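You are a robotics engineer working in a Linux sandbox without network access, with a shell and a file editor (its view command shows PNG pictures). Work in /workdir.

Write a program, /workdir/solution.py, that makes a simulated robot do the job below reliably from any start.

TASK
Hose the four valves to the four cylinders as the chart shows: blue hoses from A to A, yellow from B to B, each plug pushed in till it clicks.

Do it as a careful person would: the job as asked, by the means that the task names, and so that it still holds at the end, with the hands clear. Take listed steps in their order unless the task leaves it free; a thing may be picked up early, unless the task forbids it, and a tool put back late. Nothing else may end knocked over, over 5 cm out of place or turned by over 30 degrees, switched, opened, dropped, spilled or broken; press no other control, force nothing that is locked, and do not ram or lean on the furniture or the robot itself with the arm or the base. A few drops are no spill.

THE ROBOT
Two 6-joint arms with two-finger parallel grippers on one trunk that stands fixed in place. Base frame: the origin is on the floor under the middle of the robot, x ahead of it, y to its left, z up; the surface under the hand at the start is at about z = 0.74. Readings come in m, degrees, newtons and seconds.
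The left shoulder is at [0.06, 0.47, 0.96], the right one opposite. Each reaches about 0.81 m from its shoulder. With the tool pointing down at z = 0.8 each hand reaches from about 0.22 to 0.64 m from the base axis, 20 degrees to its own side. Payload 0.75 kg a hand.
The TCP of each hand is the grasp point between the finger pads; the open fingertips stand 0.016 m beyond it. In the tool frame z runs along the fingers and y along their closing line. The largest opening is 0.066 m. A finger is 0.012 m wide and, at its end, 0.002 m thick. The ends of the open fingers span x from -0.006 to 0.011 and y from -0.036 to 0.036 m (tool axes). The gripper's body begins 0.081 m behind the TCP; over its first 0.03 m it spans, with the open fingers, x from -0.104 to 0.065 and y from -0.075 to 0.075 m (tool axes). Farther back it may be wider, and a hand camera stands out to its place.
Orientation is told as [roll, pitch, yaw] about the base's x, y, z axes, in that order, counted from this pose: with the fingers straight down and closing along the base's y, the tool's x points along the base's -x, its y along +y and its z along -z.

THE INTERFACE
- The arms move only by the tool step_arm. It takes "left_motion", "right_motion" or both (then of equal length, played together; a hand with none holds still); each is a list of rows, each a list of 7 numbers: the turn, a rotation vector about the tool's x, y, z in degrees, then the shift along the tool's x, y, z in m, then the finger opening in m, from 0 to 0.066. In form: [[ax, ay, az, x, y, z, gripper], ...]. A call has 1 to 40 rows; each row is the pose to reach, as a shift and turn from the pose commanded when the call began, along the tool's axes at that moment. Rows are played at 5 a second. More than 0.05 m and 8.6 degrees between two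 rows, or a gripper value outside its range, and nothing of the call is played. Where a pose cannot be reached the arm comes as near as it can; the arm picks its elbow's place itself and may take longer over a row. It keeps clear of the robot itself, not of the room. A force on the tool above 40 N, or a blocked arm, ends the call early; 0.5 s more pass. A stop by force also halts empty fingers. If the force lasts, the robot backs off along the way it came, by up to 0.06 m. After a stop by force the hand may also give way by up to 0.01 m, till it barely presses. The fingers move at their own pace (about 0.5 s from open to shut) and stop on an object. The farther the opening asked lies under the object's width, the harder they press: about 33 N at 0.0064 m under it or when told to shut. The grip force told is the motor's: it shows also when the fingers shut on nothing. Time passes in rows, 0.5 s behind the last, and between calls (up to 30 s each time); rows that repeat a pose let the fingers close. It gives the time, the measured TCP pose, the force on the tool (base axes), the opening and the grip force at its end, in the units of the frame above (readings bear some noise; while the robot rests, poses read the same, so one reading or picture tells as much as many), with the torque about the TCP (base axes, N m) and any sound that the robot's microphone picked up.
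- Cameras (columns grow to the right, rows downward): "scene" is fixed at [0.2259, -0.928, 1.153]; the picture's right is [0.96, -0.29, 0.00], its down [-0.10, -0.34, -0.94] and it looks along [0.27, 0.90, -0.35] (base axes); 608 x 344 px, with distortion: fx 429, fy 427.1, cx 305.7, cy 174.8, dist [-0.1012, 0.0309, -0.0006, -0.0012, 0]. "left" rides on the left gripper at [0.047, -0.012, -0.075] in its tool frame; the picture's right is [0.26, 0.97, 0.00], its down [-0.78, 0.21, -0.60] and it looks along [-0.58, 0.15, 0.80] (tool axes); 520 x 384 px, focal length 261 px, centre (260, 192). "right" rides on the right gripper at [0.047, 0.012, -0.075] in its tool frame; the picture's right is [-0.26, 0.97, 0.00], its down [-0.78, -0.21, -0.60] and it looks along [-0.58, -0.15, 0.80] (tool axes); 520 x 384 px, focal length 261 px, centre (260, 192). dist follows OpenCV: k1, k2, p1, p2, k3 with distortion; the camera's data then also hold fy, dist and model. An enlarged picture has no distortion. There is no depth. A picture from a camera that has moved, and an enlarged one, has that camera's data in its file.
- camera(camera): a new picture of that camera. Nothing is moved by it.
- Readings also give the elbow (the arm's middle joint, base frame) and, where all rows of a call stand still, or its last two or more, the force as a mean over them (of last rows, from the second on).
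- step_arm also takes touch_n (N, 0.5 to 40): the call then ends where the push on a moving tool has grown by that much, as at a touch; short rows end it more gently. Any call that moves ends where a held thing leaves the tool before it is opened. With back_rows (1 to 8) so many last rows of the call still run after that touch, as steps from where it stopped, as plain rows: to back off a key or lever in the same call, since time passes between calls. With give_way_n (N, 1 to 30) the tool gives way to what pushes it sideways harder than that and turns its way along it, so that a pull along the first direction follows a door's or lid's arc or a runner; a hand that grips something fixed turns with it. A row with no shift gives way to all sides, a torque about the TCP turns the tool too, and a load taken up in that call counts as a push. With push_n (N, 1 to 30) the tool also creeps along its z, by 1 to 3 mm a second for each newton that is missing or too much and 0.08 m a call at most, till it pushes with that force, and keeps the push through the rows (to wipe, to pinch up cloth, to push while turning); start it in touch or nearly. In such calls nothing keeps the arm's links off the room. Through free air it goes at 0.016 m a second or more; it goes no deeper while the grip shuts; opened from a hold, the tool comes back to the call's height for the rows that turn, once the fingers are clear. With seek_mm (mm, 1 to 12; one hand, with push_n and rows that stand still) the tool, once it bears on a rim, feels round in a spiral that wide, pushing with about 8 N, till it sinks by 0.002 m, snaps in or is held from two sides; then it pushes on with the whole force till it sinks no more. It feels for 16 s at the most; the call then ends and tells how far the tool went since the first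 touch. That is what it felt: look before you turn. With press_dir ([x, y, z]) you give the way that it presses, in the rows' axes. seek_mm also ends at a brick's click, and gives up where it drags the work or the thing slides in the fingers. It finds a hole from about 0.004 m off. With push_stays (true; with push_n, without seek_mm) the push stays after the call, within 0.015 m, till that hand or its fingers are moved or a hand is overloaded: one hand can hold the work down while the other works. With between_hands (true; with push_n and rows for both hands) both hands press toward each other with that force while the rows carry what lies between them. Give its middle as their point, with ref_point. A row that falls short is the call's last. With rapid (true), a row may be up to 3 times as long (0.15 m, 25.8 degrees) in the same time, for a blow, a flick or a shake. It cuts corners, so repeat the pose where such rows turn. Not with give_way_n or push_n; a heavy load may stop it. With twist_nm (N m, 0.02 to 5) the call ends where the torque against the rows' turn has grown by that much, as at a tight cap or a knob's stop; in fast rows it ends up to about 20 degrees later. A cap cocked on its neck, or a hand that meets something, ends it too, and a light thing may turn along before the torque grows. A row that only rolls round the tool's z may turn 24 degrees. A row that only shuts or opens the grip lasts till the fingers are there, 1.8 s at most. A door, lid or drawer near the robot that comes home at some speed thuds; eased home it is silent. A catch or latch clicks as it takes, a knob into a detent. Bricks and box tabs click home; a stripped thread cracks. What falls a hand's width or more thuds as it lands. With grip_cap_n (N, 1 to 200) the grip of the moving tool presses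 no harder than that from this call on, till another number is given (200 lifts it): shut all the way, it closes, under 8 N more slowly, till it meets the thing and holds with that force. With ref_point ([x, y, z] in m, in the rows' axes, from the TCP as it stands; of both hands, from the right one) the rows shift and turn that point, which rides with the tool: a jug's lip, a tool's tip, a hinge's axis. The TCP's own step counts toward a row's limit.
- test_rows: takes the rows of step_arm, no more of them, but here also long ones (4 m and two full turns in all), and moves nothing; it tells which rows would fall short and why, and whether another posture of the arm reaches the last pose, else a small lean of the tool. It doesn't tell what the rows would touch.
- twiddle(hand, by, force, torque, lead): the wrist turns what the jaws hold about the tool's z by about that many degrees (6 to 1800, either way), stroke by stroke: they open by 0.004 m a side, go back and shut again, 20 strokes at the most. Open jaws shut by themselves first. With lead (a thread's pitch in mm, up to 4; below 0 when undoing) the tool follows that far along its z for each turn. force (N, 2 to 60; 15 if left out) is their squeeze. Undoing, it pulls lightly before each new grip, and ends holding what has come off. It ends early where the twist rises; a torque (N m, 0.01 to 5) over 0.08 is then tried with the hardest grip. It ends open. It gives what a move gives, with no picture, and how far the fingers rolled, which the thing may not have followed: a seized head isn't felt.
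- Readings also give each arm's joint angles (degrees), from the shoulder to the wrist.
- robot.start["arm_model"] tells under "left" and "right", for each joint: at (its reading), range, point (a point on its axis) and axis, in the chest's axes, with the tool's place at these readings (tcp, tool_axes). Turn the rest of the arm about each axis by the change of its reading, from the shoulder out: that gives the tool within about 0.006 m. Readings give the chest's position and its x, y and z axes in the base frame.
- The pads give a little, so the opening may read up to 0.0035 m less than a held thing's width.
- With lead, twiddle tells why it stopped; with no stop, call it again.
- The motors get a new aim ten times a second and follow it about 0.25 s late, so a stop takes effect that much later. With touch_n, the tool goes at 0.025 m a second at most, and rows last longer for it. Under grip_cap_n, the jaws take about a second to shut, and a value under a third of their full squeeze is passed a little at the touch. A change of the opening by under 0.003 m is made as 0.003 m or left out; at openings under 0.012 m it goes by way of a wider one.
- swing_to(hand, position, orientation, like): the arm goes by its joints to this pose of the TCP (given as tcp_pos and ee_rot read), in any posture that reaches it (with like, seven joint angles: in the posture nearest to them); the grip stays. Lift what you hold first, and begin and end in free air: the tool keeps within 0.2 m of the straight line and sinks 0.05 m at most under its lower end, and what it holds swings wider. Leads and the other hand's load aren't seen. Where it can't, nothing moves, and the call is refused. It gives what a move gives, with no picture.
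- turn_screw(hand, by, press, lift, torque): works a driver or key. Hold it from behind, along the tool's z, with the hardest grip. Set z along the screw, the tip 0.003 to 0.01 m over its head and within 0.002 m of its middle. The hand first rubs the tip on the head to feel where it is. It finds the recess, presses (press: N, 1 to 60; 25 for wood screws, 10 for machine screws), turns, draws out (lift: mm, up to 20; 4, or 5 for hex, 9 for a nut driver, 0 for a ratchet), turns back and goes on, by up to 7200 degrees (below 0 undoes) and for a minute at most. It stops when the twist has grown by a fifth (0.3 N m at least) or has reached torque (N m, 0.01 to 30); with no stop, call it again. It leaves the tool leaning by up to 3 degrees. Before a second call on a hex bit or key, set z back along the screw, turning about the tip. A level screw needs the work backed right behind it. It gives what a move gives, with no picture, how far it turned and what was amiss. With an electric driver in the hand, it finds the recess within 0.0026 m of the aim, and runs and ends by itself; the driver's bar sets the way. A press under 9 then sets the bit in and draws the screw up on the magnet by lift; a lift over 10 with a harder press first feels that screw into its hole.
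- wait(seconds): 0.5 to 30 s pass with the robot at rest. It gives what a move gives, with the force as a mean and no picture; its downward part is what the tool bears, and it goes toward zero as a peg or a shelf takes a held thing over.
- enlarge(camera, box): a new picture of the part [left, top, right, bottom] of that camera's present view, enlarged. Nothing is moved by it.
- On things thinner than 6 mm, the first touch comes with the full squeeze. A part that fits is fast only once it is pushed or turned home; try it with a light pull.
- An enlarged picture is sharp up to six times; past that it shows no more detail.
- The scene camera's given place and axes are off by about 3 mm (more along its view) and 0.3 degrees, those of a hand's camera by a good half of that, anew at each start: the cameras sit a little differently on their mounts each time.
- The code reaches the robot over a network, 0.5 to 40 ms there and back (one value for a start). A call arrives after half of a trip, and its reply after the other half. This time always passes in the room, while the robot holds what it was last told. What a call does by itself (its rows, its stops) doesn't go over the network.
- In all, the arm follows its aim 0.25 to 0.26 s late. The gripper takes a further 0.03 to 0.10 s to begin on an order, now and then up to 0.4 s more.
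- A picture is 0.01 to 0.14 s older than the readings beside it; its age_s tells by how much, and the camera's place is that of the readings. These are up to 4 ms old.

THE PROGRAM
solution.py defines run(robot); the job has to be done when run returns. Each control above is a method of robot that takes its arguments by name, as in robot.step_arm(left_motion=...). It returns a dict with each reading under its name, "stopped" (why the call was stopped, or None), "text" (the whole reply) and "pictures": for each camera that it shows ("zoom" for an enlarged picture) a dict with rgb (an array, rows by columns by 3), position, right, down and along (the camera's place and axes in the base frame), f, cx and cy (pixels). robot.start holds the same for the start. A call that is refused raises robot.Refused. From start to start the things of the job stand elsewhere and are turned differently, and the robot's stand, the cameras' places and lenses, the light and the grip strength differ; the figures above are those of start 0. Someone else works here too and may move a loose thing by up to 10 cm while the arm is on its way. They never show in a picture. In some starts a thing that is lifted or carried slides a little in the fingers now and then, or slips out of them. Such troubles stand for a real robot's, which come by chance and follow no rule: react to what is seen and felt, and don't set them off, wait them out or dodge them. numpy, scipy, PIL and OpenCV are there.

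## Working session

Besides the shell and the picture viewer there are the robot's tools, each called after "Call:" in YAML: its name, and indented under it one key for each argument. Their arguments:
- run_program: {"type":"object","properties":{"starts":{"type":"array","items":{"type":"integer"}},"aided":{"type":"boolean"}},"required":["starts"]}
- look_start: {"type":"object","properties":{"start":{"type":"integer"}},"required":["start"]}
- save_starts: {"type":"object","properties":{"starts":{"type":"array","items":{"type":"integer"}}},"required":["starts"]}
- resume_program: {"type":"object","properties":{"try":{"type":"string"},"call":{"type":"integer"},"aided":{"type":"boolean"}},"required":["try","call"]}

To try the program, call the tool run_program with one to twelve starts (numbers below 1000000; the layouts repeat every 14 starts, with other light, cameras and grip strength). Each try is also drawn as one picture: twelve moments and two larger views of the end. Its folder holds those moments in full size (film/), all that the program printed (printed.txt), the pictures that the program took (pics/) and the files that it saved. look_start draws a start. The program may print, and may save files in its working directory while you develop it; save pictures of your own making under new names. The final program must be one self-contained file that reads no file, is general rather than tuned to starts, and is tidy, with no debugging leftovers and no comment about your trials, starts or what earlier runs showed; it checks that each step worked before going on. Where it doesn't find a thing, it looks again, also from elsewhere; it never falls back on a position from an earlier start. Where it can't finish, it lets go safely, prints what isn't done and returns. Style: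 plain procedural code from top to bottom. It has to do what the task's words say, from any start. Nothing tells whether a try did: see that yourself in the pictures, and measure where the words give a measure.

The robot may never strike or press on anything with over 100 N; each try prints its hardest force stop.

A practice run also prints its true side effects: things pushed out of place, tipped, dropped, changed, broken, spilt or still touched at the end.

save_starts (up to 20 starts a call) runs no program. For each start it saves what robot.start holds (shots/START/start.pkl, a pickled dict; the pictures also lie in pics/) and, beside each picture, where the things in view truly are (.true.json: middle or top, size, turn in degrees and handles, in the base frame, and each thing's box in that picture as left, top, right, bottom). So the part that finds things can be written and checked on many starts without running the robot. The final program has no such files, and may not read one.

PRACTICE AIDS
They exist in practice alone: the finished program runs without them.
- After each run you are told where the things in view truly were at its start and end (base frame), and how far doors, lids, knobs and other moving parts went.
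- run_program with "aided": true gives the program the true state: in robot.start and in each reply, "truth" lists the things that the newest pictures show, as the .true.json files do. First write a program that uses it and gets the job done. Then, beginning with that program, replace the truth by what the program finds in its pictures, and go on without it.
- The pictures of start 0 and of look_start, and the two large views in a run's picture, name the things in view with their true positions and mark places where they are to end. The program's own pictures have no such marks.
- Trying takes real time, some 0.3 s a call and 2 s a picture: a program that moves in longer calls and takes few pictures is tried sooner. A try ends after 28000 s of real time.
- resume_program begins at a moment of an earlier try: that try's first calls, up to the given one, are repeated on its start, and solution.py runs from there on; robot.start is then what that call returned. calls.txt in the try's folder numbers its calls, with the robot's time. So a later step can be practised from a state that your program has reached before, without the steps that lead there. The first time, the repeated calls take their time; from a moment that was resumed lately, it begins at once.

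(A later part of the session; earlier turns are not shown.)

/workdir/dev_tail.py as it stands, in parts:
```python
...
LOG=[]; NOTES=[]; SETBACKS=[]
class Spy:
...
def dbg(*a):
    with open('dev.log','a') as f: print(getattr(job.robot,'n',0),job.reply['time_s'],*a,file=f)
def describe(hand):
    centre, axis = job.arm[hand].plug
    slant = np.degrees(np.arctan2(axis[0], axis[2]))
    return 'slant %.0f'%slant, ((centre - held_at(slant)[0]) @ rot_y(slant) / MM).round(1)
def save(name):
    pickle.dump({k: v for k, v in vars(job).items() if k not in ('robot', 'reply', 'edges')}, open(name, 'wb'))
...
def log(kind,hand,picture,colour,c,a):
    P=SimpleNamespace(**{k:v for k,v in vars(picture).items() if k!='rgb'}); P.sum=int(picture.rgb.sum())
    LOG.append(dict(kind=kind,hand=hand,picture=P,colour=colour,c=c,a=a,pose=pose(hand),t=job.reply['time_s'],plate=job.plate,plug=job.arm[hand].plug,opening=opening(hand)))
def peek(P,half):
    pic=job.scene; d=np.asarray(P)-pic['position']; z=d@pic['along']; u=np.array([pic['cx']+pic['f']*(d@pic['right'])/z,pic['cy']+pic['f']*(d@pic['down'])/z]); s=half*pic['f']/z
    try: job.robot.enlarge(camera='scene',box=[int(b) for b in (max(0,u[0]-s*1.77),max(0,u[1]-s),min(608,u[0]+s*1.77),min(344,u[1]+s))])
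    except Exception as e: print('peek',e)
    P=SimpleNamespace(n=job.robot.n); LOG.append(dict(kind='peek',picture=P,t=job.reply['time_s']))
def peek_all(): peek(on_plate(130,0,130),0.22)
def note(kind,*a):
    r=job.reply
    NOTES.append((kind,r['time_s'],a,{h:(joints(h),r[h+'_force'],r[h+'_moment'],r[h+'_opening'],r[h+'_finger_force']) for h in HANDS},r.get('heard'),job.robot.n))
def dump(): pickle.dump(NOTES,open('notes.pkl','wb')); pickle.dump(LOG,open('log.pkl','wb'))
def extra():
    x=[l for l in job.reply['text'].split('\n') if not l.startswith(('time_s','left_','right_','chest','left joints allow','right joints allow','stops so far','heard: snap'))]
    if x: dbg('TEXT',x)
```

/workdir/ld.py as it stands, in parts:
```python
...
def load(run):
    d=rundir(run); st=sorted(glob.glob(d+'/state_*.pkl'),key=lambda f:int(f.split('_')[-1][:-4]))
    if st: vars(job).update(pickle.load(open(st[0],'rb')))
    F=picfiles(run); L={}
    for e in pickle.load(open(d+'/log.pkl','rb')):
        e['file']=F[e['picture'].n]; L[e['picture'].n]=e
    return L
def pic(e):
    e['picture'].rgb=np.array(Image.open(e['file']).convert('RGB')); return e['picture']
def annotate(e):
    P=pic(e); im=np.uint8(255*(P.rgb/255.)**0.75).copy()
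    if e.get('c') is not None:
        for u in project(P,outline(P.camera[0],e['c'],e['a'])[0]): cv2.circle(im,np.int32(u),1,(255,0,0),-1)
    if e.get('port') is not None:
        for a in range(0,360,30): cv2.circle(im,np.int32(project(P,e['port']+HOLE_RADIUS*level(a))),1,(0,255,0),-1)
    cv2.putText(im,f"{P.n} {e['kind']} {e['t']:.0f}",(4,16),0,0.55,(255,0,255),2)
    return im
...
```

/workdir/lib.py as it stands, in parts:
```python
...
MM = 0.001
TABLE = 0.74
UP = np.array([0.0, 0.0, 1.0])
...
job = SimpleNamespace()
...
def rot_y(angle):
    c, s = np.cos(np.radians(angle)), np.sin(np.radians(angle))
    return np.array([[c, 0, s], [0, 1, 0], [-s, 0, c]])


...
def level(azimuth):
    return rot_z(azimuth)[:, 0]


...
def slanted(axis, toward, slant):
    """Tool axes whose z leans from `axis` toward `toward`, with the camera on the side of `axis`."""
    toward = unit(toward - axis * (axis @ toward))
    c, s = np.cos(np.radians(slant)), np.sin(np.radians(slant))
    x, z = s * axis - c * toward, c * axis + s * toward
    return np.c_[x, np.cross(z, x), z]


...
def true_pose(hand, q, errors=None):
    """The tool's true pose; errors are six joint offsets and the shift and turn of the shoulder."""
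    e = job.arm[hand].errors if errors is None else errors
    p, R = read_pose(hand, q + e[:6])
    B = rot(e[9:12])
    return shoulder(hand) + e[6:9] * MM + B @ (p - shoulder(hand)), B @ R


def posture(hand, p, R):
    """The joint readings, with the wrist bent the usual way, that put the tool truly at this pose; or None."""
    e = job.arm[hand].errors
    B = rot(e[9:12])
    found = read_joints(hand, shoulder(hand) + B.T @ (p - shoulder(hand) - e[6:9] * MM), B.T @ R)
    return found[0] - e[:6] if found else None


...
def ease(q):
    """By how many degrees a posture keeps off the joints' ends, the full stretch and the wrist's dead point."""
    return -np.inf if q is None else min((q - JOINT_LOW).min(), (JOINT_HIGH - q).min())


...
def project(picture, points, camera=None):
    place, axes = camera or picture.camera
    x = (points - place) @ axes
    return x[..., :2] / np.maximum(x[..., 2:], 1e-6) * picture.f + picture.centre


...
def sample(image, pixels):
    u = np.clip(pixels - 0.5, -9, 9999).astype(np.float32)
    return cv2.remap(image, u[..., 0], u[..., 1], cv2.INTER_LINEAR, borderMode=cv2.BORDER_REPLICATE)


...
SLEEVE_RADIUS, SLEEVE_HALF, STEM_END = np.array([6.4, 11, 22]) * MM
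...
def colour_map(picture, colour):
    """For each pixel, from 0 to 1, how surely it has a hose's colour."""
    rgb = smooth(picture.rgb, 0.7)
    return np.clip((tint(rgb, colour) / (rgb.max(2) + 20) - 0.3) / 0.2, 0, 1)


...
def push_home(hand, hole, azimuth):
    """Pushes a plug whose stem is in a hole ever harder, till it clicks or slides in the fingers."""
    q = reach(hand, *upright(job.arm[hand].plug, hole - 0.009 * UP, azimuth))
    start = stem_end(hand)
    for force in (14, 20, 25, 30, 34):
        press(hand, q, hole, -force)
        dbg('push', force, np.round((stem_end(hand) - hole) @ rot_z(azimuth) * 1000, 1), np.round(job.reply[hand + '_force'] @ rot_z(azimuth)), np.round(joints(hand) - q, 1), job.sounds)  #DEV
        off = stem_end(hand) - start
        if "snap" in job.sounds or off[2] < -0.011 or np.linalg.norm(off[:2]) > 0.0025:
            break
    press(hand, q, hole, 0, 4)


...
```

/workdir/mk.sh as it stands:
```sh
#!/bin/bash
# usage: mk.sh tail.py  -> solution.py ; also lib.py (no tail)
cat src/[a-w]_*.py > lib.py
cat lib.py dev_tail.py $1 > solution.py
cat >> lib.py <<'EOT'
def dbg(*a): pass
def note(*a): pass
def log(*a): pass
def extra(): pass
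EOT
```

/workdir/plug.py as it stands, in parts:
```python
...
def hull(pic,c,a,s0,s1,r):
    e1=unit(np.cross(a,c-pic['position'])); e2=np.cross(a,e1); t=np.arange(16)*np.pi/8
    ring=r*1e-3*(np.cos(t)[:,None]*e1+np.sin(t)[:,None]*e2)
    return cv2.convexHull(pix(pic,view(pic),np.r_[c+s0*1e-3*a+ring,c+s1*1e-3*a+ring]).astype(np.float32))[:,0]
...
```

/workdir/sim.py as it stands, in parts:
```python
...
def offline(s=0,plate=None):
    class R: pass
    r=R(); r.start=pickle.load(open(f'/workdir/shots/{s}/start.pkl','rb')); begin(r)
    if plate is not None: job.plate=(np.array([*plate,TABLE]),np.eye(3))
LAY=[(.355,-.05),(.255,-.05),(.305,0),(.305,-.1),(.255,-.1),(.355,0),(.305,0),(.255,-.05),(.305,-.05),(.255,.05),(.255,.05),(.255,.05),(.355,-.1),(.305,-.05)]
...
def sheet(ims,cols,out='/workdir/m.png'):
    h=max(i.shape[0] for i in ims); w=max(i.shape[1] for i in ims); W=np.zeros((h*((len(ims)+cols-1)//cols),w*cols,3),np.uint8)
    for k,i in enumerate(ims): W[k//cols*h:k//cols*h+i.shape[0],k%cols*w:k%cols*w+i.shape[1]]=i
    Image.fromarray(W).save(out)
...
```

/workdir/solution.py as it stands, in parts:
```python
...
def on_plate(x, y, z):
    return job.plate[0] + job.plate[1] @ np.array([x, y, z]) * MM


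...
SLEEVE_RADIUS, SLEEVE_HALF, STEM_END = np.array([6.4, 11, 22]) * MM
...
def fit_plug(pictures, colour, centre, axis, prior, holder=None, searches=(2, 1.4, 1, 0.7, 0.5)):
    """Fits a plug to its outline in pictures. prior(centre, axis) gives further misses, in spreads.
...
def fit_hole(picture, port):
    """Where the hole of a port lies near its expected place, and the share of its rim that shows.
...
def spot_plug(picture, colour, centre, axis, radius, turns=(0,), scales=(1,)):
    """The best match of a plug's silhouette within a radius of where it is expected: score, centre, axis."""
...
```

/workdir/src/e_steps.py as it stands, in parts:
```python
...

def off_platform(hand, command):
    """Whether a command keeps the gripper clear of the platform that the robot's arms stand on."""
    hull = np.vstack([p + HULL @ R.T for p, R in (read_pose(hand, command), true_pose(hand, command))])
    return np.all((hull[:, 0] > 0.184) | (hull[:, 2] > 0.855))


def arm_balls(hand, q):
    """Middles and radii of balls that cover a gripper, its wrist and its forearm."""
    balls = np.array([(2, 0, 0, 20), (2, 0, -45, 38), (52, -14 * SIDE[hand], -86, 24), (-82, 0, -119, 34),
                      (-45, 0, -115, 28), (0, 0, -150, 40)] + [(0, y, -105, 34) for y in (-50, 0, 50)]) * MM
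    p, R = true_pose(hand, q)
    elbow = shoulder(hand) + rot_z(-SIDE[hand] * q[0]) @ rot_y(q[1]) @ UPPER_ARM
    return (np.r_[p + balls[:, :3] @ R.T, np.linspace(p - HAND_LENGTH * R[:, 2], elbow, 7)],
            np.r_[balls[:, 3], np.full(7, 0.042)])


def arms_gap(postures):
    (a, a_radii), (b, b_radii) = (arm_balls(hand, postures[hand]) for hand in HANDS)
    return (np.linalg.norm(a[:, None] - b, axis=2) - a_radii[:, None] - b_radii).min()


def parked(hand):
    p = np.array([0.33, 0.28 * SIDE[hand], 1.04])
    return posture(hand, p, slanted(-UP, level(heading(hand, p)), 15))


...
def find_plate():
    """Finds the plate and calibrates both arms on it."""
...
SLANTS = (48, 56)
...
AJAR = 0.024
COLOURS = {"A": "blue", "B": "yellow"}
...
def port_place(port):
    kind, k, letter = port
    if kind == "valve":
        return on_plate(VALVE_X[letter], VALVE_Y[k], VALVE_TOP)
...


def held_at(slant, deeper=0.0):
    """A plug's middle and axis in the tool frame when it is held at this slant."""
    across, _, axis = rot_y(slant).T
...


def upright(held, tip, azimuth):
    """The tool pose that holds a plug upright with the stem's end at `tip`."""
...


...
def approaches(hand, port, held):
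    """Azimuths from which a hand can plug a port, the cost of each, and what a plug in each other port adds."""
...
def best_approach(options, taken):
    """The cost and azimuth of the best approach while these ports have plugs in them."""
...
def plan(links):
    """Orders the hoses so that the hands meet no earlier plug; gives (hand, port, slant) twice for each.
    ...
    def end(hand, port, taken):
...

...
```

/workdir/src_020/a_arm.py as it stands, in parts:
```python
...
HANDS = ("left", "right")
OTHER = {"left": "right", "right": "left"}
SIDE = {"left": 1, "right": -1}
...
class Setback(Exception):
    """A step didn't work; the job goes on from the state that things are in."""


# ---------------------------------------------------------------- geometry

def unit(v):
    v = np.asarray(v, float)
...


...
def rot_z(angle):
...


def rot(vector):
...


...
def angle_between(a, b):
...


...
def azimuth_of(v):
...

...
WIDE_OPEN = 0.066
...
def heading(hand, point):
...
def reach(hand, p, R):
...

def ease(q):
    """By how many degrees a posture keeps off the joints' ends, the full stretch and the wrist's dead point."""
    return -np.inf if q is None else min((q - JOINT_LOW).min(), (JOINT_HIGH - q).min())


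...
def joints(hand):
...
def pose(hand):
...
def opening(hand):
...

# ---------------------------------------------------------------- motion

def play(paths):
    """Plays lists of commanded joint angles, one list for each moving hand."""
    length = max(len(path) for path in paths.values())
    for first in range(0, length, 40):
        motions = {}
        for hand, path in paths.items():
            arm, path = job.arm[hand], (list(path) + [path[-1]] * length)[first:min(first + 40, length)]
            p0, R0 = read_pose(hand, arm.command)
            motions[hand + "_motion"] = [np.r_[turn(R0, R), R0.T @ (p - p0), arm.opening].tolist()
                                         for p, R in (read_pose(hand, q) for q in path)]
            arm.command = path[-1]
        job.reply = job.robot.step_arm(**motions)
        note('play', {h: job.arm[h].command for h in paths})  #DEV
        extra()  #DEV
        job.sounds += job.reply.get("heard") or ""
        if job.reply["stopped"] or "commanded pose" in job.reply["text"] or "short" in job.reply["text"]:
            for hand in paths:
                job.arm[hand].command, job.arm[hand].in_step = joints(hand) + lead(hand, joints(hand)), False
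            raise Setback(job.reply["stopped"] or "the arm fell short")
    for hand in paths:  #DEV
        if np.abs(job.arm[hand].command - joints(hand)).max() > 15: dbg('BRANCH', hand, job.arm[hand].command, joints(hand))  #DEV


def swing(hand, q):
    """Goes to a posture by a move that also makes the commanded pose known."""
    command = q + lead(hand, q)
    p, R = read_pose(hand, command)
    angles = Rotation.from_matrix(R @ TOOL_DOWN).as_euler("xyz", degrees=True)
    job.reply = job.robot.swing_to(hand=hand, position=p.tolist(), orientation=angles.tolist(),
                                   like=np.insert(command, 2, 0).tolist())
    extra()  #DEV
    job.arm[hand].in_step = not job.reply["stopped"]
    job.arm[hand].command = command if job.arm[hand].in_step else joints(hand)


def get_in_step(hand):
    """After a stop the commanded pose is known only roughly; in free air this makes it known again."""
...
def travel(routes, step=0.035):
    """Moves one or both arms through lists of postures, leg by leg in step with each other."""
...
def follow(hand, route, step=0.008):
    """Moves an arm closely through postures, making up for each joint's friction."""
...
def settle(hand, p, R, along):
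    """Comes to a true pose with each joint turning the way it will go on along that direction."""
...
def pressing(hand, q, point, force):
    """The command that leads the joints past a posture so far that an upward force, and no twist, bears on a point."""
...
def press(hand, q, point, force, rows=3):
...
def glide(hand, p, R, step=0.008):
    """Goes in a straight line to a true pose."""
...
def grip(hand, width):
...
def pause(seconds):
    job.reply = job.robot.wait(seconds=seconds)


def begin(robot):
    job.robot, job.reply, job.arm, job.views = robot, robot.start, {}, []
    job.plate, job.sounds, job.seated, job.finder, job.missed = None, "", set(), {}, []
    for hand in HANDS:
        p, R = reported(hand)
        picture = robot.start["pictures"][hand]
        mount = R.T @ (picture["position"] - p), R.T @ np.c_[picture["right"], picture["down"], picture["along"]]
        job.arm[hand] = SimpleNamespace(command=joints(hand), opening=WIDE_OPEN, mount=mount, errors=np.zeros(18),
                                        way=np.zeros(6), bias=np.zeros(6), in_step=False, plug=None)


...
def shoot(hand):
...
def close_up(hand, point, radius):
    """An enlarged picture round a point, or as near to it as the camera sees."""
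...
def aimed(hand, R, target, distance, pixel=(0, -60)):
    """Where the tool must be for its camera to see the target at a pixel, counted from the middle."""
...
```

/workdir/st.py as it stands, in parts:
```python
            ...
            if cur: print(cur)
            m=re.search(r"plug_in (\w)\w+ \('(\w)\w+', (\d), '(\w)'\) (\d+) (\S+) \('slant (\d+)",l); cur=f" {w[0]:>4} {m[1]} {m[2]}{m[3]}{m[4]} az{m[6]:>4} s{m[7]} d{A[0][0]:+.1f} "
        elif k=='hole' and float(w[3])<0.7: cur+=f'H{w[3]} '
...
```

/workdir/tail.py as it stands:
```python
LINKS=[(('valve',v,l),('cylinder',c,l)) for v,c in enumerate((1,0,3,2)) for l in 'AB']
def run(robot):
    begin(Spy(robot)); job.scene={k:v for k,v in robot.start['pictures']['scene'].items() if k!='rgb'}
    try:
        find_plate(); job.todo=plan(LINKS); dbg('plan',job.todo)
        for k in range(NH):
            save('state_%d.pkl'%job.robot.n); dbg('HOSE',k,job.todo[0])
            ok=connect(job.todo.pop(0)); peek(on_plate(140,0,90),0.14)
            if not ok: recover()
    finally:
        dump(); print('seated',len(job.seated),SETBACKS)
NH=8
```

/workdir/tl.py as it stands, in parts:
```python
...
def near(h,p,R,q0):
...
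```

```bash
cd /workdir && python3 - <<'E'
s=open('src/e_steps.py').read()
i=s.index('def arm_balls'); j=s.index('def parked')
open('dev_tail.py','a').write('\n'+s[i:j])
open('src/e_steps.py','w').write(s[:i]+s[j:])
E
cat > t.py <<'E'
from sim import *
offline(0)
for x0,y0 in ((.255,-.05),(.355,-.1)):
  job.plate=(np.array([x0,y0,TABLE]),np.eye(3))
  for sx in (.37,.40,.43):
    for z in (0.99,1.01):
      row=[]
      for haz,caz in ((85,80),(30,35),(100,95),(55,55)):
        holder,hand,side='left','right',1
        site=np.array([sx,0.05,z]); e=[]
        for pitch in (15,0,-10):
            R=slanted(level(-haz),-UP,pitch) if pitch>=0 else slanted(level(-haz),-UP,0)@rot_y(-pitch)
            c,a=held_at(48)
            over=site+(0.315+0.04*(R@a)[2])*UP+0.06*R@a*[1,1,0]-R@c
            e.append(min(ease(posture(holder,over,R)),99))
        p,A=upright(held_at(48,2*MM),site-STEM_END*UP,caz)
        row.append((np.clip(e,-99,99).round().astype(int).tolist(),round(min(ease(posture(hand,p+d*level(caz),A)) for d in (-.09,0,.03)))))
      print(sx,z,row)
  break
print(slanted(level(-85),-UP,-10)[:,2], (slanted(level(-85),-UP,0)@rot_y(10))[:,2])
E
./mk.sh tail.py; python3 t.py
```

```text
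0.37 0.99 [([22, 35, 33], 23), ([27, 25, 22], 27), ([3, 30, 41], 35), ([-7, -1, -8], 8)]
0.37 1.01 [([12, 36, 33], 25), ([18, 27, 22], 29), ([-99, 23, 35], 36), ([-8, -3, -10], 11)]
0.4 0.99 [([10, 35, 35], 26), ([22, 22, 18], 24), ([-99, 20, 32], 30), ([-3, 4, -6], 8)]
0.4 1.01 [([-99, 28, 35], 28), ([11, 24, 18], 27), ([-99, 10, 25], 29), ([-4, 7, -6], 12)]
0.43 0.99 [([-99, 26, 37], 29), ([14, 19, 14], 23), ([-99, 2, 21], 22), ([1, 6, -3], 9)]
0.43 1.01 [([-99, 18, 31], 29), ([-3, 22, 15], 25), ([-99, -99, 12], 17), ([-1, 10, -2], 12)]
[ 0.0858 -0.9811  0.1736] [ 0.0858 -0.9811  0.1736]
```

```bash
cd /workdir && cat > t.py <<'E'
from ld import *
R=[]
for d in sorted(glob.glob('runs/019*')+glob.glob('runs/020*')):
    for n,e in load(d).items():
        if e.get('port') is not None:
            P=pic(e); ring=np.array([r*MM*level(a) for r in (0,2,4,5.5,7) for a in range(0,360,15)]).reshape(5,-1,3)
            u=project(P,e['port']+ring); v=[sample(colour_map(P,c),u) for c in ('blue','yellow')]
            R.append((np.maximum(*v).mean(),d[5:],n,e))
R.sort(key=lambda r:-r[0]); print(len(R),[(round(float(r[0]),2),r[1][-7:],r[2]) for r in R[:24]])
ims=[]
for r in R[:12]:
    im=annotate(r[3]); cv2.putText(im,r[1]+' %.2f'%r[0],(4,36),0,0.55,(255,0,255),2); ims.append(cv2.resize(im,None,fx=.7,fy=.7,interpolation=cv2.INTER_AREA))
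sheet(ims,4)
E
python3 t.py; grep -h ' closed ' runs/019*/dev.log runs/020*/dev.log | awk '{print $5}' | sort | uniq -c | tr '\n' ' '
```

```text
165 [(0.64, 'start36', 299), (0.61, 'start28', 126), (0.58, 'start14', 124), (0.56, 'start32', 89), (0.03, 'start23', 186), (0.03, 'start28', 654), (0.03, 'start30', 307), (0.02, 'start28', 664), (0.0, 'start29', 493), (0.0, 'start32', 805), (0.0, 'start30', 292), (0.0, 'start28', 640), (0.0, 'start31', 383), (0.0, 'start28', 630), (0.0, 'start15', 114), (0.0, 'start14', 59), (0.0, 'start14', 73), (0.0, 'start14', 111), (0.0, 'start14', 164), (0.0, 'start14', 179), (0.0, 'start15', 60), (0.0, 'start15', 74), (0.0, 'start15', 132), (0.0, 'start15', 173)]
      5 0.0108      21 0.0109       8 0.011       6 0.0111      28 0.0112      10 0.0113      23 0.0114      43 0.0115      20 0.0116       3 0.0117       1 0.0118 
```

View /workdir/m.png

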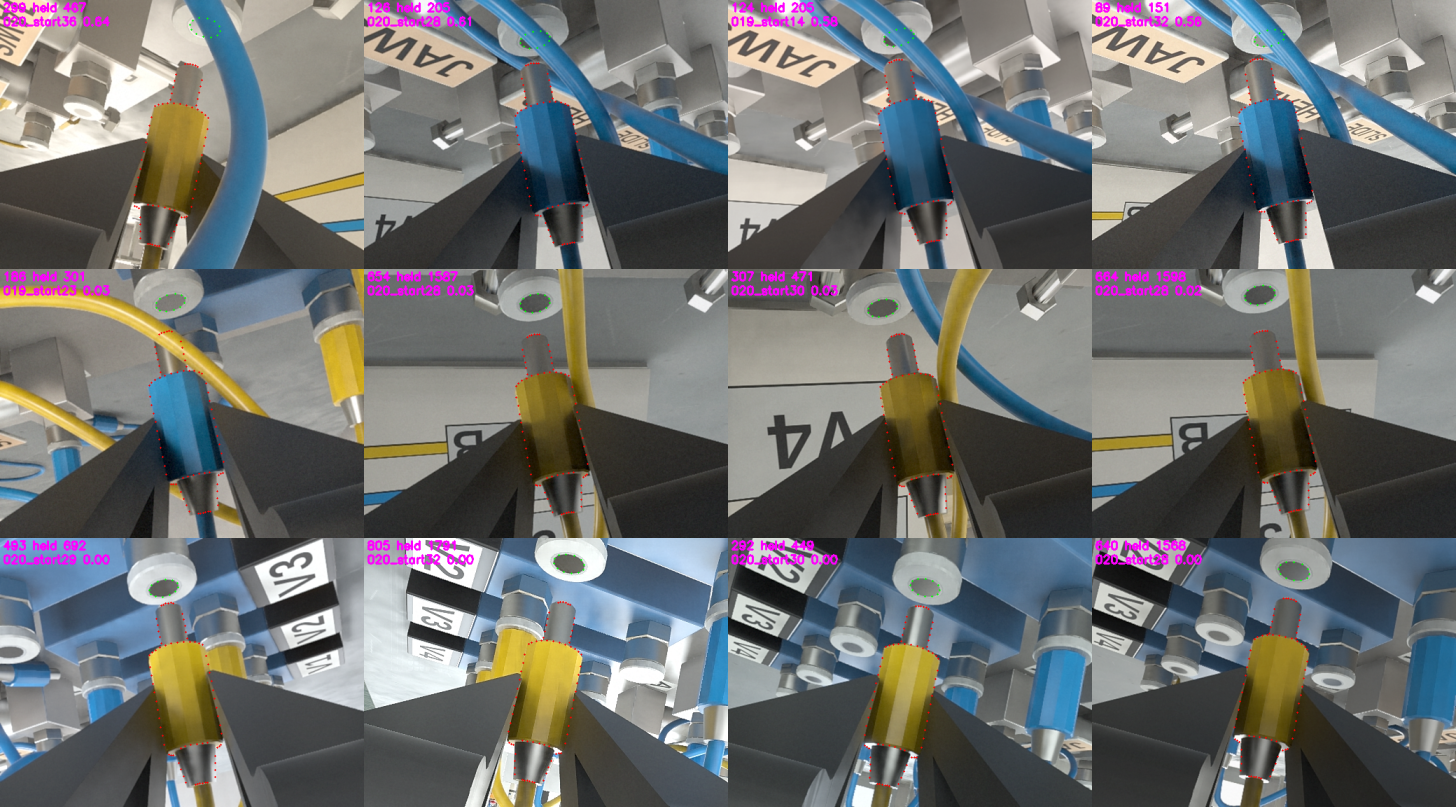

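```bash
cd /workdir && python3 - <<'E'
from ld import *
ims=[]
for run,n0 in (('019_start15',184),('019_start27',180)):
    es=[e for n,e in load(run).items() if n>n0]
    ims+=[annotate(e) for e in es[:3]]
sheet(ims,3)
E
```

```text
(no output)
```

View /workdir/m.png

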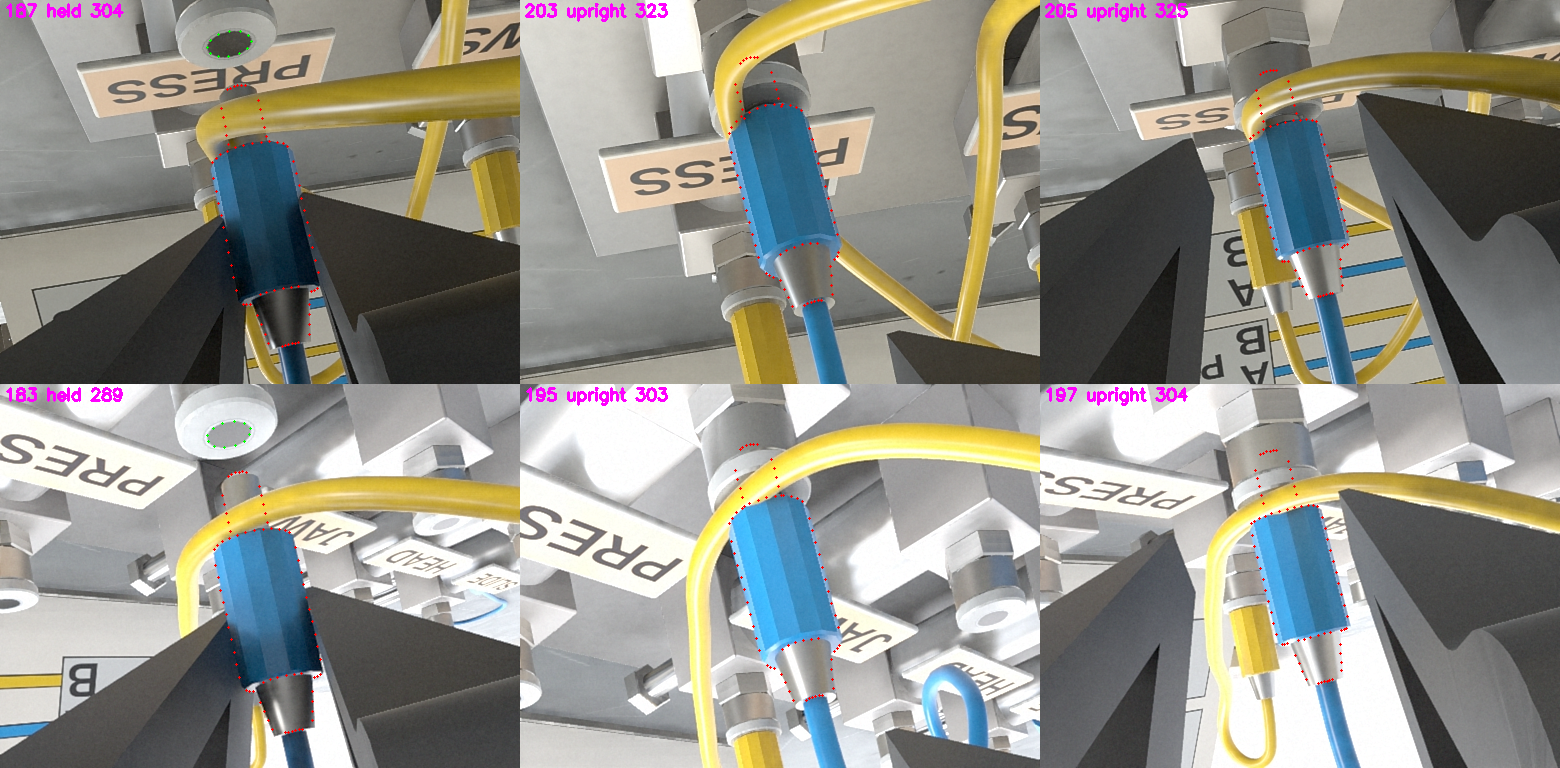

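```bash
cd /workdir && python3 - <<'E'
s=open('src/a_arm.py').read()
s=s.replace('''def ease(q):''','''def near(hand, p, R):
    """An easy posture at or near a pose in free air."""
    outward = level(heading(hand, p))
    shifts = sorted(np.arange(-0.12, 0.1, 0.015), key=abs)
    return reach(hand, max((p + s * outward for s in shifts), key=lambda p: min(ease(posture(hand, p, R)), 4)), R)


def ease(q):''')
s=s.replace('''# ---------------------------------------------------------------- motion
''','''# ---------------------------------------------------------------- motion

def order(control, **arguments):
    try:
        job.reply = getattr(job.robot, control)(**arguments)
    except job.robot.Refused as refusal:
        raise Setback(f"{control} was refused: {refusal}")
    job.sounds += job.reply.get("heard") or ""
    extra()  #DEV

''')
s=s.replace('''            arm.command = path[-1]
        job.reply = job.robot.step_arm(**motions)
        note('play', {h: job.arm[h].command for h in paths})  #DEV
        extra()  #DEV
        job.sounds += job.reply.get("heard") or ""
''','''            ends[hand] = path[-1]
        check_gap(paths, first)  #DEV
        order("step_arm", **motions)
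        for hand in paths:
            job.arm[hand].command = ends[hand]
        note('play', ends)  #DEV
''').replace("        motions = {}\n","        motions, ends = {}, {}\n")
s=s.replace('''    job.reply = job.robot.swing_to(hand=hand, position=p.tolist(), orientation=angles.tolist(),
                                   like=np.insert(command, 2, 0).tolist())
    extra()  #DEV
''','''    order("swing_to", hand=hand, position=p.tolist(), orientation=angles.tolist(),
          like=np.insert(command, 2, 0).tolist())
''')
s=s.replace("    job.reply = job.robot.wait(seconds=seconds)",'    order("wait", seconds=seconds)')
s=s.replace('''    job.plate, job.sounds, job.seated, job.finder, job.missed = None, "", set(), {}, []
''','''    job.plate, job.sounds, job.finder, job.tried, job.catches = None, "", {}, [], 0
    job.seated, job.standing = set(), set()
''').replace("in_step=False, plug=None)","in_step=False, plug=None, seen=False)")
open('src/a_arm.py','w').write(s)
E
cat >> dev_tail.py <<'E'
def check_gap(paths,first):
    n=max(len(p) for p in paths.values()); g=1
    for k in range(first,min(first+40,n),2):
        g=min(g,arms_gap({h:(paths[h][min(k,len(paths[h])-1)] if h in paths else job.arm[h].command) for h in HANDS}))
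    if g<0.035: dbg('GAP',round(g*1000))
def setback(s):
    dbg('SETBACK',s); t=str(s); SETBACKS.append((round(job.reply['time_s']),t[t.find(':')+1:][:28]))
    if len(SETBACKS)<12: peek_all()
E
cat > src/f_job.py <<'E'


# ---------------------------------------------------------------- held plugs

ABOVE_LOOPS = 0.19  # a laid hose may stand this high over its ports


def plug_of(hand):
    p, R = pose(hand)
    return p + R @ job.arm[hand].plug[0], R @ job.arm[hand].plug[1]


def stem_end(hand):
    centre, axis = plug_of(hand)
    return centre + STEM_END * axis


def holds(hand):
    return job.arm[hand].plug is not None and opening(hand) > MM


def close_on(hand, centre, axis):
    """Shuts the fingers on a plug, which they bring to their middle plane; False if they get anything else."""
    p, R = pose(hand)
    job.arm[hand].plug = R.T @ (centre - p) * [1, 0, 1], unit(R.T @ axis * [1, 0, 1])
    grip(hand, 0)
    dbg('closed', hand, opening(hand), describe(hand))  #DEV
    if not 0.009 < opening(hand) < 0.0127:
        let_go(hand)
    return holds(hand)


def let_go(hand):
    job.arm[hand].plug = None
    grip(hand, AJAR)


def back_off(hand):
    p, R = pose(hand)
    follow(hand, [near(hand, p - 0.04 * R[:, 2] + 0.015 * UP, R)], 0.02)


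def measure_held(hand, colour):
    """Measures how the plug sits in the fingers and notes whether it was seen there; gives the picture."""
    arm, (p, R), (centre, axis) = job.arm[hand], pose(hand), plug_of(hand)
    picture = close_up(hand, centre + 0.006 * axis, 0.03)

    def fit(shift, tilt):
        start, lean = centre + shift * MM * axis, rot(tilt * R[:, 1]) @ axis
        return fit_plug([picture], colour, start, lean, lambda c, a: np.r_[
            (c - start) @ R / MM / [4, 0.8, 4], np.degrees(a - lean) @ R / [2.5, 1, 2.5]], (p, R))

    c, a, share = fit(0, 0)
    if share < 0.8:
        c, a, share = max((fit(*start) for start in itertools.product((0, 4, -4, 9), (0, 7, -7, 18, -18))),
                          key=lambda found: found[2] - 0.002 * angle_between(found[1], axis))
    log('held', hand, picture, colour, c, a)  #DEV
    dbg('held', hand, round(share, 2), np.round((c - centre) @ R * 1000, 1), np.round(np.degrees(a - axis) @ R, 1), opening(hand))  #DEV
    arm.seen = share > 0.45
    if arm.seen:
        arm.plug = R.T @ (c - p), R.T @ a
    return picture


def well_held(hand, port):
    """Whether a hand holds a plug so that it can push it into this port."""
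    if not holds(hand) or not job.arm[hand].seen or opening(hand) < 0.009:
        return False
    centre, axis = job.arm[hand].plug
    slant = np.degrees(np.arctan2(axis[0], axis[2]))
    deeper, _, farther = (centre - held_at(slant)[0]) @ rot_y(slant) / MM
    return 38 < slant < 66 and abs(deeper) < 6 and abs(farther) < 7 and approach(hand, port, (centre, axis))[0] < 400


def approach(hand, port, held):
    return best_approach(approaches(hand, port, held), job.seated | job.standing)


def park(hand):
    p, R = pose(hand)
    travel({hand: [near(hand, np.r_[p[:2], max(p[2], 0.97)], R), parked(hand)]})


# ---------------------------------------------------------------- taking a hose off the table

LOOKOUTS = ((150, 220), (290, 215), (20, 230), (150, 340), (300, 330), (20, 340), (390, 200), (150, 450))


def grasp_pose(plug, way, slant, yaw, roll):
    axis = way * level(azimuth_of(plug.axis) + yaw)
    R = rot(roll * axis) @ slanted(axis, -UP, slant)
    return plug.centre - R @ held_at(slant, (1.5 - 0.1 * abs(roll)) * MM)[0], R


def grasps(hand, plug, wanted):
    """The ways to take a lying plug, each with its cost; a way other than the wanted one needs a second take."""
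    found = []
    for way, slant, yaw, roll in itertools.product((1, -1), (*SLANTS, 90), (0, -10, 10, -20, 20), (0, -8, 8, -16, 16)):
        p, R = grasp_pose(plug, way, slant, yaw, roll)
        room = min(ease(posture(hand, p + height * UP, R)) for height in (0, 0.1))
        if room > 0 and off_platform(hand, pressing(hand, posture(hand, p, R), p, -3), 0.005):
            cost = 0.1 * max(10 - room, 0) ** 2 + 0.01 * yaw ** 2 + 0.015 * roll ** 2 + 3 * (slant != wanted)
            found.append((cost + 30 * (way < 0 or slant == 90), (way, slant, yaw, roll)))
    return found


def pick(hand, colour, plug, how):
    p, R = grasp_pose(plug, *how)
    job.arm[hand].opening = AJAR
    travel({hand: [reach(hand, p + height * UP, R) for height in (0.1, 0.04)]})
    picture = close_up(hand, plug.centre, 0.04)
    score, centre, axis = spot_plug(picture, colour, plug.centre, plug.axis, 0.012, (-10, 0, 10))
    centre, axis, share = fit_plug([picture], colour, centre, axis, lying)
    log('pick', hand, picture, colour, centre, axis)  #DEV
    dbg('pick', hand, how, round(score, 2), round(share, 2), np.round((centre - plug.centre) * 1000, 1), axis)  #DEV
    if score < 0.5 or share < 0.5 or angle_between(axis, plug.axis) > 15:
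        raise Setback("the plug isn't where it was")
    plug.centre, plug.axis = centre, axis
    p, R = grasp_pose(plug, *how)
    settle(hand, p + 0.018 * UP, R, -UP)
    glide(hand, p, R)
    dbg('at plug', np.round((pose(hand)[0] - p) * 1000, 1))  #DEV
    if np.linalg.norm(pose(hand)[0] - p) > 0.006:
        raise Setback("the fingers don't get down to the plug")
    if not close_on(hand, centre, axis):
        raise Setback("the fingers didn't close on the plug alone")
    glide(hand, p + 0.06 * UP, R, 0.015)


def survey(hand, colour, x, y, slant):
    """Looks at a part of the table; gives the ways to take the plugs that lie there, each with its cost."""
    R = slanted(level(-90 * SIDE[hand]), -UP, SLANTS[0])
    q = posture(hand, aimed(hand, R, on_plate(x, y * SIDE[hand], 6), 0.32, (0, -100)), R)
    if ease(q) < 0:
        return []
    job.arm[hand].opening = WIDE_OPEN
    travel({hand: [q]})
    picture = shoot(hand)
    log('survey', hand, picture, colour, None, None)  #DEV
    return [(cost + 150 * plug.clutter + 40 * plug.centre[0]
             + 20 * sum(np.linalg.norm(plug.centre - spot) < 0.01 for spot in job.tried), plug, how)
            for plug in plugs_on_table(picture, colour) for cost, how in grasps(hand, plug, slant)]


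def fetch(colour, slants):
    """Looks for a loose hose of this colour and takes it by a plug."""
    hands = sorted(HANDS, key=lambda hand: hand != job.finder.get(colour))
    first_looks = LOOKOUTS[:3] if colour in job.finder else LOOKOUTS[:1]
    for lookouts, hand in itertools.product((first_looks, LOOKOUTS), hands):
        for x, y in lookouts:
            choices = survey(hand, colour, x, y, slants[hand])
            if choices:
                _, plug, how = min(choices, key=lambda choice: choice[0])
                job.finder[colour] = hand
                job.tried.append(plug.centre)
                return pick(hand, colour, plug, how)
        park(hand)
    raise Setback(f"no loose {colour} hose is in sight and reach", weight=8)


# ---------------------------------------------------------------- taking the second plug

# Azimuths of the holding and the catching hand. A hanging hose bows to one side, and where it bows
# toward the catching hand, that hand's bracket pushes it away; each pair turns the bow another way.
CATCHES = ((85, 80), (30, 35), (100, 95))


def find_hanging(hand, colour, centre, radius):
    """The middle and axis of a plug that hangs within a radius of this place."""
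    picture = close_up(hand, centre, radius + 0.022)
    scales = (0.75, 0.87, 1, 1.15, 1.3) if radius > 0.03 else (0.93, 1, 1.07)
    score, start, _ = spot_plug(picture, colour, centre, -UP, radius, (0,), scales)
    centre, axis, share = fit_plug([picture], colour, start, -UP, lambda c, a: np.r_[
        (c - start) / (radius / 3 + 0.002), np.degrees(a + UP) / 3])
    log('upright', hand, picture, colour, centre, axis)  #DEV
    dbg('upright', hand, round(score, 2), round(share, 2), np.round(centre, 4), axis)  #DEV
    if score < 0.5 or share < 0.45:
        raise Setback("no hanging plug shows")
    return centre, axis


def catch(hand, colour, site, azimuth, held):
    """Waits till a hanging plug is still and closes a hand on it from the side."""
    centre, _ = find_hanging(hand, colour, site, 0.06)
    for _ in range(8):
        pause(0.5)
        last, (centre, _) = centre, find_hanging(hand, colour, centre, 0.02)
        if np.abs((centre - last) @ rot_z(azimuth) * [0.3, 1, 1]).max() < 0.002:
            break
    dbg('hangs', np.round((centre - site) * 1000))  #DEV
    p, R = upright(held, centre - STEM_END * UP, azimuth)
    job.arm[hand].opening = AJAR
    settle(hand, p - 0.03 * level(azimuth), R, level(azimuth))
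    for _ in range(5):
        centre, axis = find_hanging(hand, colour, centre, 0.012)
        p, R = upright(held, centre - STEM_END * UP, azimuth)
        dbg('  off', np.round((p - pose(hand)[0]) @ rot_z(azimuth) * 1000, 1))  #DEV
        if np.any(np.abs((p - pose(hand)[0]) @ rot_z(azimuth)) > np.array([2, 3.5, 2.5]) * MM):
            glide(hand, p, R)
        elif close_on(hand, centre, axis):
            return measure_held(hand, colour)
    raise Setback("the plug keeps out of the fingers")


def hand_over(holder, colour, slant):
    """Lets the hose hang from one hand, above the laid hoses, and takes its lower plug with the other."""
    hand, side = OTHER[holder], SIDE[holder]
    site = np.array([np.clip(on_plate(100, 0, 0)[0], 0.37, 0.41), 0.05 * side, TABLE + 0.26])
    facing, azimuth = side * np.array(CATCHES[job.catches % len(CATCHES)])
    R = slanted(level(-facing), -UP, 0)
    centre, axis = job.arm[holder].plug
    over = site + (0.315 + 0.04 * (R @ axis)[2]) * UP + 0.06 * R @ axis * [1, 1, 0] - R @ centre
    p, axes = pose(holder)
    lifted = [near(holder, np.r_[p[:2], 1.05], axes)] if p[2] < 1 and abs(p[1] - job.plate[0][1]) < 0.17 else []
    aside = np.array([np.clip(p[0], 0.32, 0.43), side * np.clip(side * p[1], 0.02, 0.35), over[2]])
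    held = held_at(slant, 2 * MM)
    ready, axes = upright(held, site - STEM_END * UP - 0.09 * level(azimuth), azimuth)
    job.arm[hand].opening = WIDE_OPEN
    travel({holder: lifted + [near(holder, aside, R), reach(holder, over, R)],
            hand: [parked(hand)] * (len(lifted) + 1) + [reach(hand, ready, axes)]}, step=0.025)
    pause(1.5)
    measure_held(holder, colour)
    job.catches += 1
    catch(hand, colour, site, azimuth, held)
    job.catches = 0
    travel({holder: [near(holder, over + [0, 0.09 * side, -0.07], R), beside(holder, stem_end(hand) + 0.03 * UP)]})


def beside(hand, point):
    """The easiest posture that holds the hand's plug upright a little way to its own side of a point."""
    held = job.arm[hand].plug if job.arm[hand].plug[1][0] > 0 else held_at(SLANTS[0])
    tip = point + [0, 0.15 * SIDE[hand], 0]
    poses = [upright(held, tip, -azimuth * SIDE[hand]) for azimuth in range(30, 91, 10)]
    return near(hand, *max(poses, key=lambda pose: min(ease(posture(hand, *pose)), 20) + 3 * abs(pose[1][1, 2])))


# ---------------------------------------------------------------- plugging in

HOSE_SPAN = 0.25  # two upright plugs of one hose can be held this far apart


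def hover(hand, port, mate, held):
    """Brings a hand over a port from as high as its hose allows, while the other hand's plug follows.

    Gives the azimuth of its approach."""
    _, azimuth = approach(hand, port, held)
    if azimuth is None:
        raise Setback("the port is out of reach as the plug is held")
    place, height = port_place(port), ABOVE_LOOPS
    if holds(hand) and mate in job.seated:
        height = min(height, np.sqrt(max(HOSE_SPAN ** 2 - np.sum((place - port_place(mate)) ** 2), 0.08 ** 2)))
    routes = {hand: [near(hand, *upright(held, place + h * UP, azimuth)) for h in (height, 0.06)]}
    if holds(OTHER[hand]):
        routes[OTHER[hand]] = [beside(OTHER[hand], place + h * UP) for h in (ABOVE_LOOPS, 0.16)]
    travel(routes)
    return azimuth


def find_hole(hand, port, azimuth):
    """Feeds the stem of the held plug into a port; gives the place of the port's hole."""
    def over(point, height):
        return upright(job.arm[hand].plug, point + height * MM * UP, azimuth)

    place = hole = port_place(port)
    travel({hand: [reach(hand, *over(place, 30))]})
    for offsets in ((0, 0), (0, 1.3), (0, -1.3), (0, 0), (0.7, -0.7)):
        settle(hand, *over(hole, 7), -UP)
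        seen, share = fit_hole(measure_held(hand, COLOURS[port[2]]), place)
        dbg('hole', round(share, 2), np.round((seen - place) @ rot_z(azimuth) * 1000, 1))  #DEV
        LOG[-1]['port'] = seen  #DEV
        hole = seen if share > 0.6 else place
        for offset in offsets:
            aim = hole + offset * MM * level(azimuth)
            settle(hand, *over(aim, 2.5), -UP)
            t0 = (stem_end(hand) - hole) @ rot_z(azimuth) * 1000  #DEV
            follow(hand, [reach(hand, *over(aim, height)) for height in (0, -2)])
            t1 = (stem_end(hand) - hole) @ rot_z(azimuth) * 1000  #DEV
            press(hand, reach(hand, *over(aim, -3)), aim, -9)
            dbg('try', offset, t0.round(1), t1.round(1), np.round((stem_end(hand) - hole) @ rot_z(azimuth) * 1000, 1), np.round(job.reply[hand + '_force'] @ rot_z(azimuth)))  #DEV
            off = stem_end(hand) - hole
            if off[2] < -3.3 * MM and np.linalg.norm(off[:2]) < 4 * MM:
                return hole
            glide(hand, *over(aim, 6))
    raise Setback("the stem doesn't find the hole")


def push_home(hand, port, hole, azimuth):
    """Pushes a plug whose stem is in a hole ever harder, till it clicks or slides in the fingers.

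    True if it clicked and its sleeve is down on the collar."""
    q = reach(hand, *upright(job.arm[hand].plug, hole - 0.009 * UP, azimuth))
    start, job.sounds = stem_end(hand), ""
    for force in (14, 20, 25, 30, 34):
        press(hand, q, hole, -force)
        dbg('push', force, np.round((stem_end(hand) - hole) @ rot_z(azimuth) * 1000, 1), np.round(job.reply[hand + '_force'] @ rot_z(azimuth)), np.round(joints(hand) - q, 1), job.sounds)  #DEV
        off = stem_end(hand) - start
        if "snap" in job.sounds or off[2] < -0.011 or np.linalg.norm(off[:2]) > 0.0025:
            break
    press(hand, q, hole, -3, 4)
    measure_held(hand, COLOURS[port[2]])
    proud = (plug_of(hand)[0] - hole)[2] - SLEEVE_HALF
    dbg('SEAT', port, job.sounds, np.round((plug_of(hand)[0] - hole) * 1000, 1), job.arm[hand].seen)  #DEV
    if not job.arm[hand].seen:
        return "snap" in job.sounds
    return proud < (1.7 * MM if "snap" in job.sounds else 0)


def take_standing(hand, port, azimuth, held):
    """Closes a hand on the plug that stands in a port; False if there is none."""
    centre = port_place(port) + (SLEEVE_HALF + (port not in job.seated) * 2.5 * MM) * UP
    p, R = upright(held, centre - STEM_END * UP, azimuth)
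    job.arm[hand].opening = AJAR
    settle(hand, p - 0.03 * level(azimuth) + 0.004 * UP, R, level(azimuth))
    glide(hand, p, R)
    if close_on(hand, centre, -UP):
        measure_held(hand, COLOURS[port[2]])
    return holds(hand)


def draw_out(hand, port):
    """Pulls the held plug straight out of its port."""
    q, (p, R), place = joints(hand), pose(hand), port_place(port)
    for force in (8, 14, 20, 25, 30):
        press(hand, q, place, force)
        dbg('pull', force, np.round((pose(hand)[0] - p) * 1000, 1), job.reply[hand + '_force'], job.sounds)  #DEV
        if (pose(hand)[0] - p)[2] > 0.004:
            break
    glide(hand, p + 0.02 * UP, R)
    measure_held(hand, COLOURS[port[2]])
    if not holds(hand) or (stem_end(hand) - place)[2] < -0.003:
        let_go(hand)
        raise Setback("the plug doesn't come out")
    job.seated.discard(port)
    job.standing.discard(port)
    travel({hand: [near(hand, p + 0.09 * UP, R)]})


def plug_in(hand, port, mate, slant):
    """Seats the plug that a hand holds, or the one that stands loose in the port."""
    held = job.arm[hand].plug if holds(hand) else held_at(slant, 3 * MM)
    dbg('plug_in', hand, port, *approach(hand, port, held), describe(hand))  #DEV
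    azimuth, hole = hover(hand, port, mate, held), port_place(port)
    if holds(hand):
        job.standing.add(port)
        hole = find_hole(hand, port, azimuth)
    for last_try in (False, False, True):
        if not holds(hand) and not take_standing(hand, port, azimuth, held_at(slant, 3 * MM)):
            job.standing.discard(port)
            raise Setback("the plug is gone")
        if last_try:
            draw_out(hand, port)
            raise Setback("the plug doesn't go home; a hose may lie under it")
        if push_home(hand, port, hole, azimuth):
            job.standing.discard(port)
            job.seated.add(port)
        let_go(hand)
        back_off(hand)
        if port in job.seated:
            return park(hand)
        setback('regrip')  #DEV


def unplug(hand, port, mate, slant):
    held = held_at(slant, 3 * MM)
    if take_standing(hand, port, hover(hand, port, mate, held), held):
        return draw_out(hand, port)
    job.seated.discard(port)
    raise Setback("the plug is gone")


# ---------------------------------------------------------------- the job

def next_step(ends):
    """Takes the next step toward a laid hose; its ends are (hand, port, slant) in the order of plugging."""
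    colour, slants = COLOURS[ends[0][1][2]], {hand: slant for hand, _, slant in ends}
    holders = [hand for hand in HANDS if holds(hand)]
    (hand, port, slant), (other, mate, other_slant) = sorted(ends, key=lambda end: end[1] in job.seated)
    if port in job.standing and hand not in holders:
        plug_in(hand, port, mate, slant)
    elif mate in job.seated:
        if well_held(hand, port):
            plug_in(hand, port, mate, slant)
        else:
            unplug(other, mate, port, other_slant)
    elif not holders:
        fetch(colour, slants)
    elif len(holders) == 1:
        hand_over(holders[0], colour, slants[OTHER[holders[0]]])
    elif ill_held := [hand for hand, port, _ in ends if not well_held(hand, port)]:
        dbg('ILL HELD', ill_held, [describe(h) for h in ill_held])  #DEV
        let_go(ill_held[0])
        back_off(ill_held[0])
        park(ill_held[0])
    else:
        plug_in(hand, port, mate, slant)


def recover(ends):
    """Brings the hands into free air after a setback."""
    for hand, port, _ in ends:
        try:
            if holds(hand) and port in job.standing and (stem_end(hand) - port_place(port))[2] < -3 * MM:
                let_go(hand)
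            if holds(hand):
                job.standing.discard(port)
                p, R = pose(hand)
                travel({hand: [near(hand, np.r_[p[:2], max(p[2], 0.87)], R)]})
                get_in_step(hand)
                measure_held(hand, COLOURS[port[2]])
            elif np.abs(joints(hand) - parked(hand)).max() > 5 or not job.arm[hand].in_step:
                let_go(hand)
                back_off(hand)
                park(hand)
                get_in_step(hand)
        except Setback as again:
            dbg('IN RECOVER', again)  #DEV
            continue


def connect(ends):
    """Lays one hose, going on from each setback as long as that makes sense."""
    patience = 20
    while patience > 0 and not all(port in job.seated for _, port, _ in ends):
        try:
            patience -= 0.5
            next_step(ends)
        except Setback as trouble:
            setback(trouble)  #DEV
            patience -= trouble.weight
            recover(ends)
    return patience > 0
E
python3 - <<'E'
s=open('/workdir/src/a_arm.py').read()
s=s.replace('''    """A step didn't work; the job goes on from the state that things are in."""
''','''    """A step didn't work; the job goes on from the state that things are in."""

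    def __init__(self, text, weight=1):
        super().__init__(text)
        self.weight = weight
''')
open('/workdir/src/a_arm.py','w').write(s)
s=open('/workdir/src/e_steps.py').read()
s=s.replace("def off_platform(hand, command):","def off_platform(hand, command, margin=0.0):").replace("(hull[:, 0] > 0.184)","(hull[:, 0] > 0.184 + margin)")
open('/workdir/src/e_steps.py','w').write(s)
s=open('/workdir/dev_tail.py').read()
s=s.replace("def describe(hand):\n","def describe(hand):\n    if job.arm[hand].plug is None: return 'slant 0',np.zeros(3)\n")
open('/workdir/dev_tail.py','w').write(s)
s=open('/workdir/st.py').read()
s=s.replace(r"""'\) (\d+) (\S+)""",r"""'\) ([\d.e+-]+) (\S+)""")
open('/workdir/st.py','w').write(s)
E
cat > tail.py <<'E'
LINKS=[(('valve',v,l),('cylinder',c,l)) for v,c in enumerate((1,0,3,2)) for l in 'AB']
def run(robot):
    begin(Spy(robot)); job.scene={k:v for k,v in robot.start['pictures']['scene'].items() if k!='rgb'}
    try:
        find_plate(); job.todo=plan(LINKS); dbg('plan',job.todo)
        for k in range(8):
            save('state_%d.pkl'%job.robot.n); dbg('HOSE',k,job.todo[0])
            ok=connect(job.todo.pop(0))
            if k in (3,7) or not ok: peek(on_plate(140,0,90),0.14)
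            if not ok: break
    finally:
        dump(); print('seated',len(job.seated),SETBACKS[:10],len(SETBACKS))
E
./mk.sh tail.py; python3 -m pyflakes solution.py 2>/dev/null | head; python3 -c "import solution"
```

```text
(no output)
```

```bash
cd /workdir && python3 - <<'E'
s=open('src/f_job.py').read()
s=s.replace('''    start, job.sounds = stem_end(hand), ""
''','''    start = stem_end(hand)
''').replace('''        job.standing.add(port)
        hole = find_hole''','''        job.standing.add(port)
        job.sounds = ""
        hole = find_hole''')
open('src/f_job.py','w').write(s)
E
./mk.sh tail.py
python3 - <<'E'
from sim import *
import time
offline(0)
LINKS=[(('valve',v,l),('cylinder',c,l)) for v,c in enumerate((1,0,3,2)) for l in 'AB']
for lay in sorted(set(LAY)):
    job.plate=(np.array([*lay,TABLE]),np.eye(3)); job.seated=set(); worst=[]
    for ends in plan(LINKS):
        for k,(h,port,sl) in enumerate(ends):
            c,az=approach(h,port,held_at(sl)); place=port_place(port); mate=ends[1-k][1]
            ht=ABOVE_LOOPS if k==0 else min(.19,np.sqrt(max(HOSE_SPAN**2-np.sum((place-port_place(mate))**2),.08**2)))
            p,R=upright(held_at(sl),place+ht*UP,az); q=near(h,p,R); sh=np.linalg.norm(true_pose(h,q)[0]-p)
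            job.arm[OTHER[h]].plug=held_at(48)
            e2=min(ease(beside(OTHER[h],place+x*UP)) for x in (.19,.16)) if k==0 else 99
            if sh>0.001 or c>20 or e2<4: worst.append((h[0],port[0][0]+str(port[1])+port[2],int(c),round(sh*1000),round(ease(q)),round(e2)))
            job.seated.add(port)
    print(lay,worst)
E
```

```text
(0.255, -0.1) []
(0.255, -0.05) []
(0.255, 0.05) []
(0.305, -0.1) [('l', 'v3A', 5, 15, 15, 99)]
(0.305, -0.05) []
(0.305, 0) []
(0.355, -0.1) [('l', 'v3A', 25, 15, 15, 99), ('l', 'v3B', 6, 15, 14, 45)]
(0.355, -0.05) []
(0.355, 0) []
```

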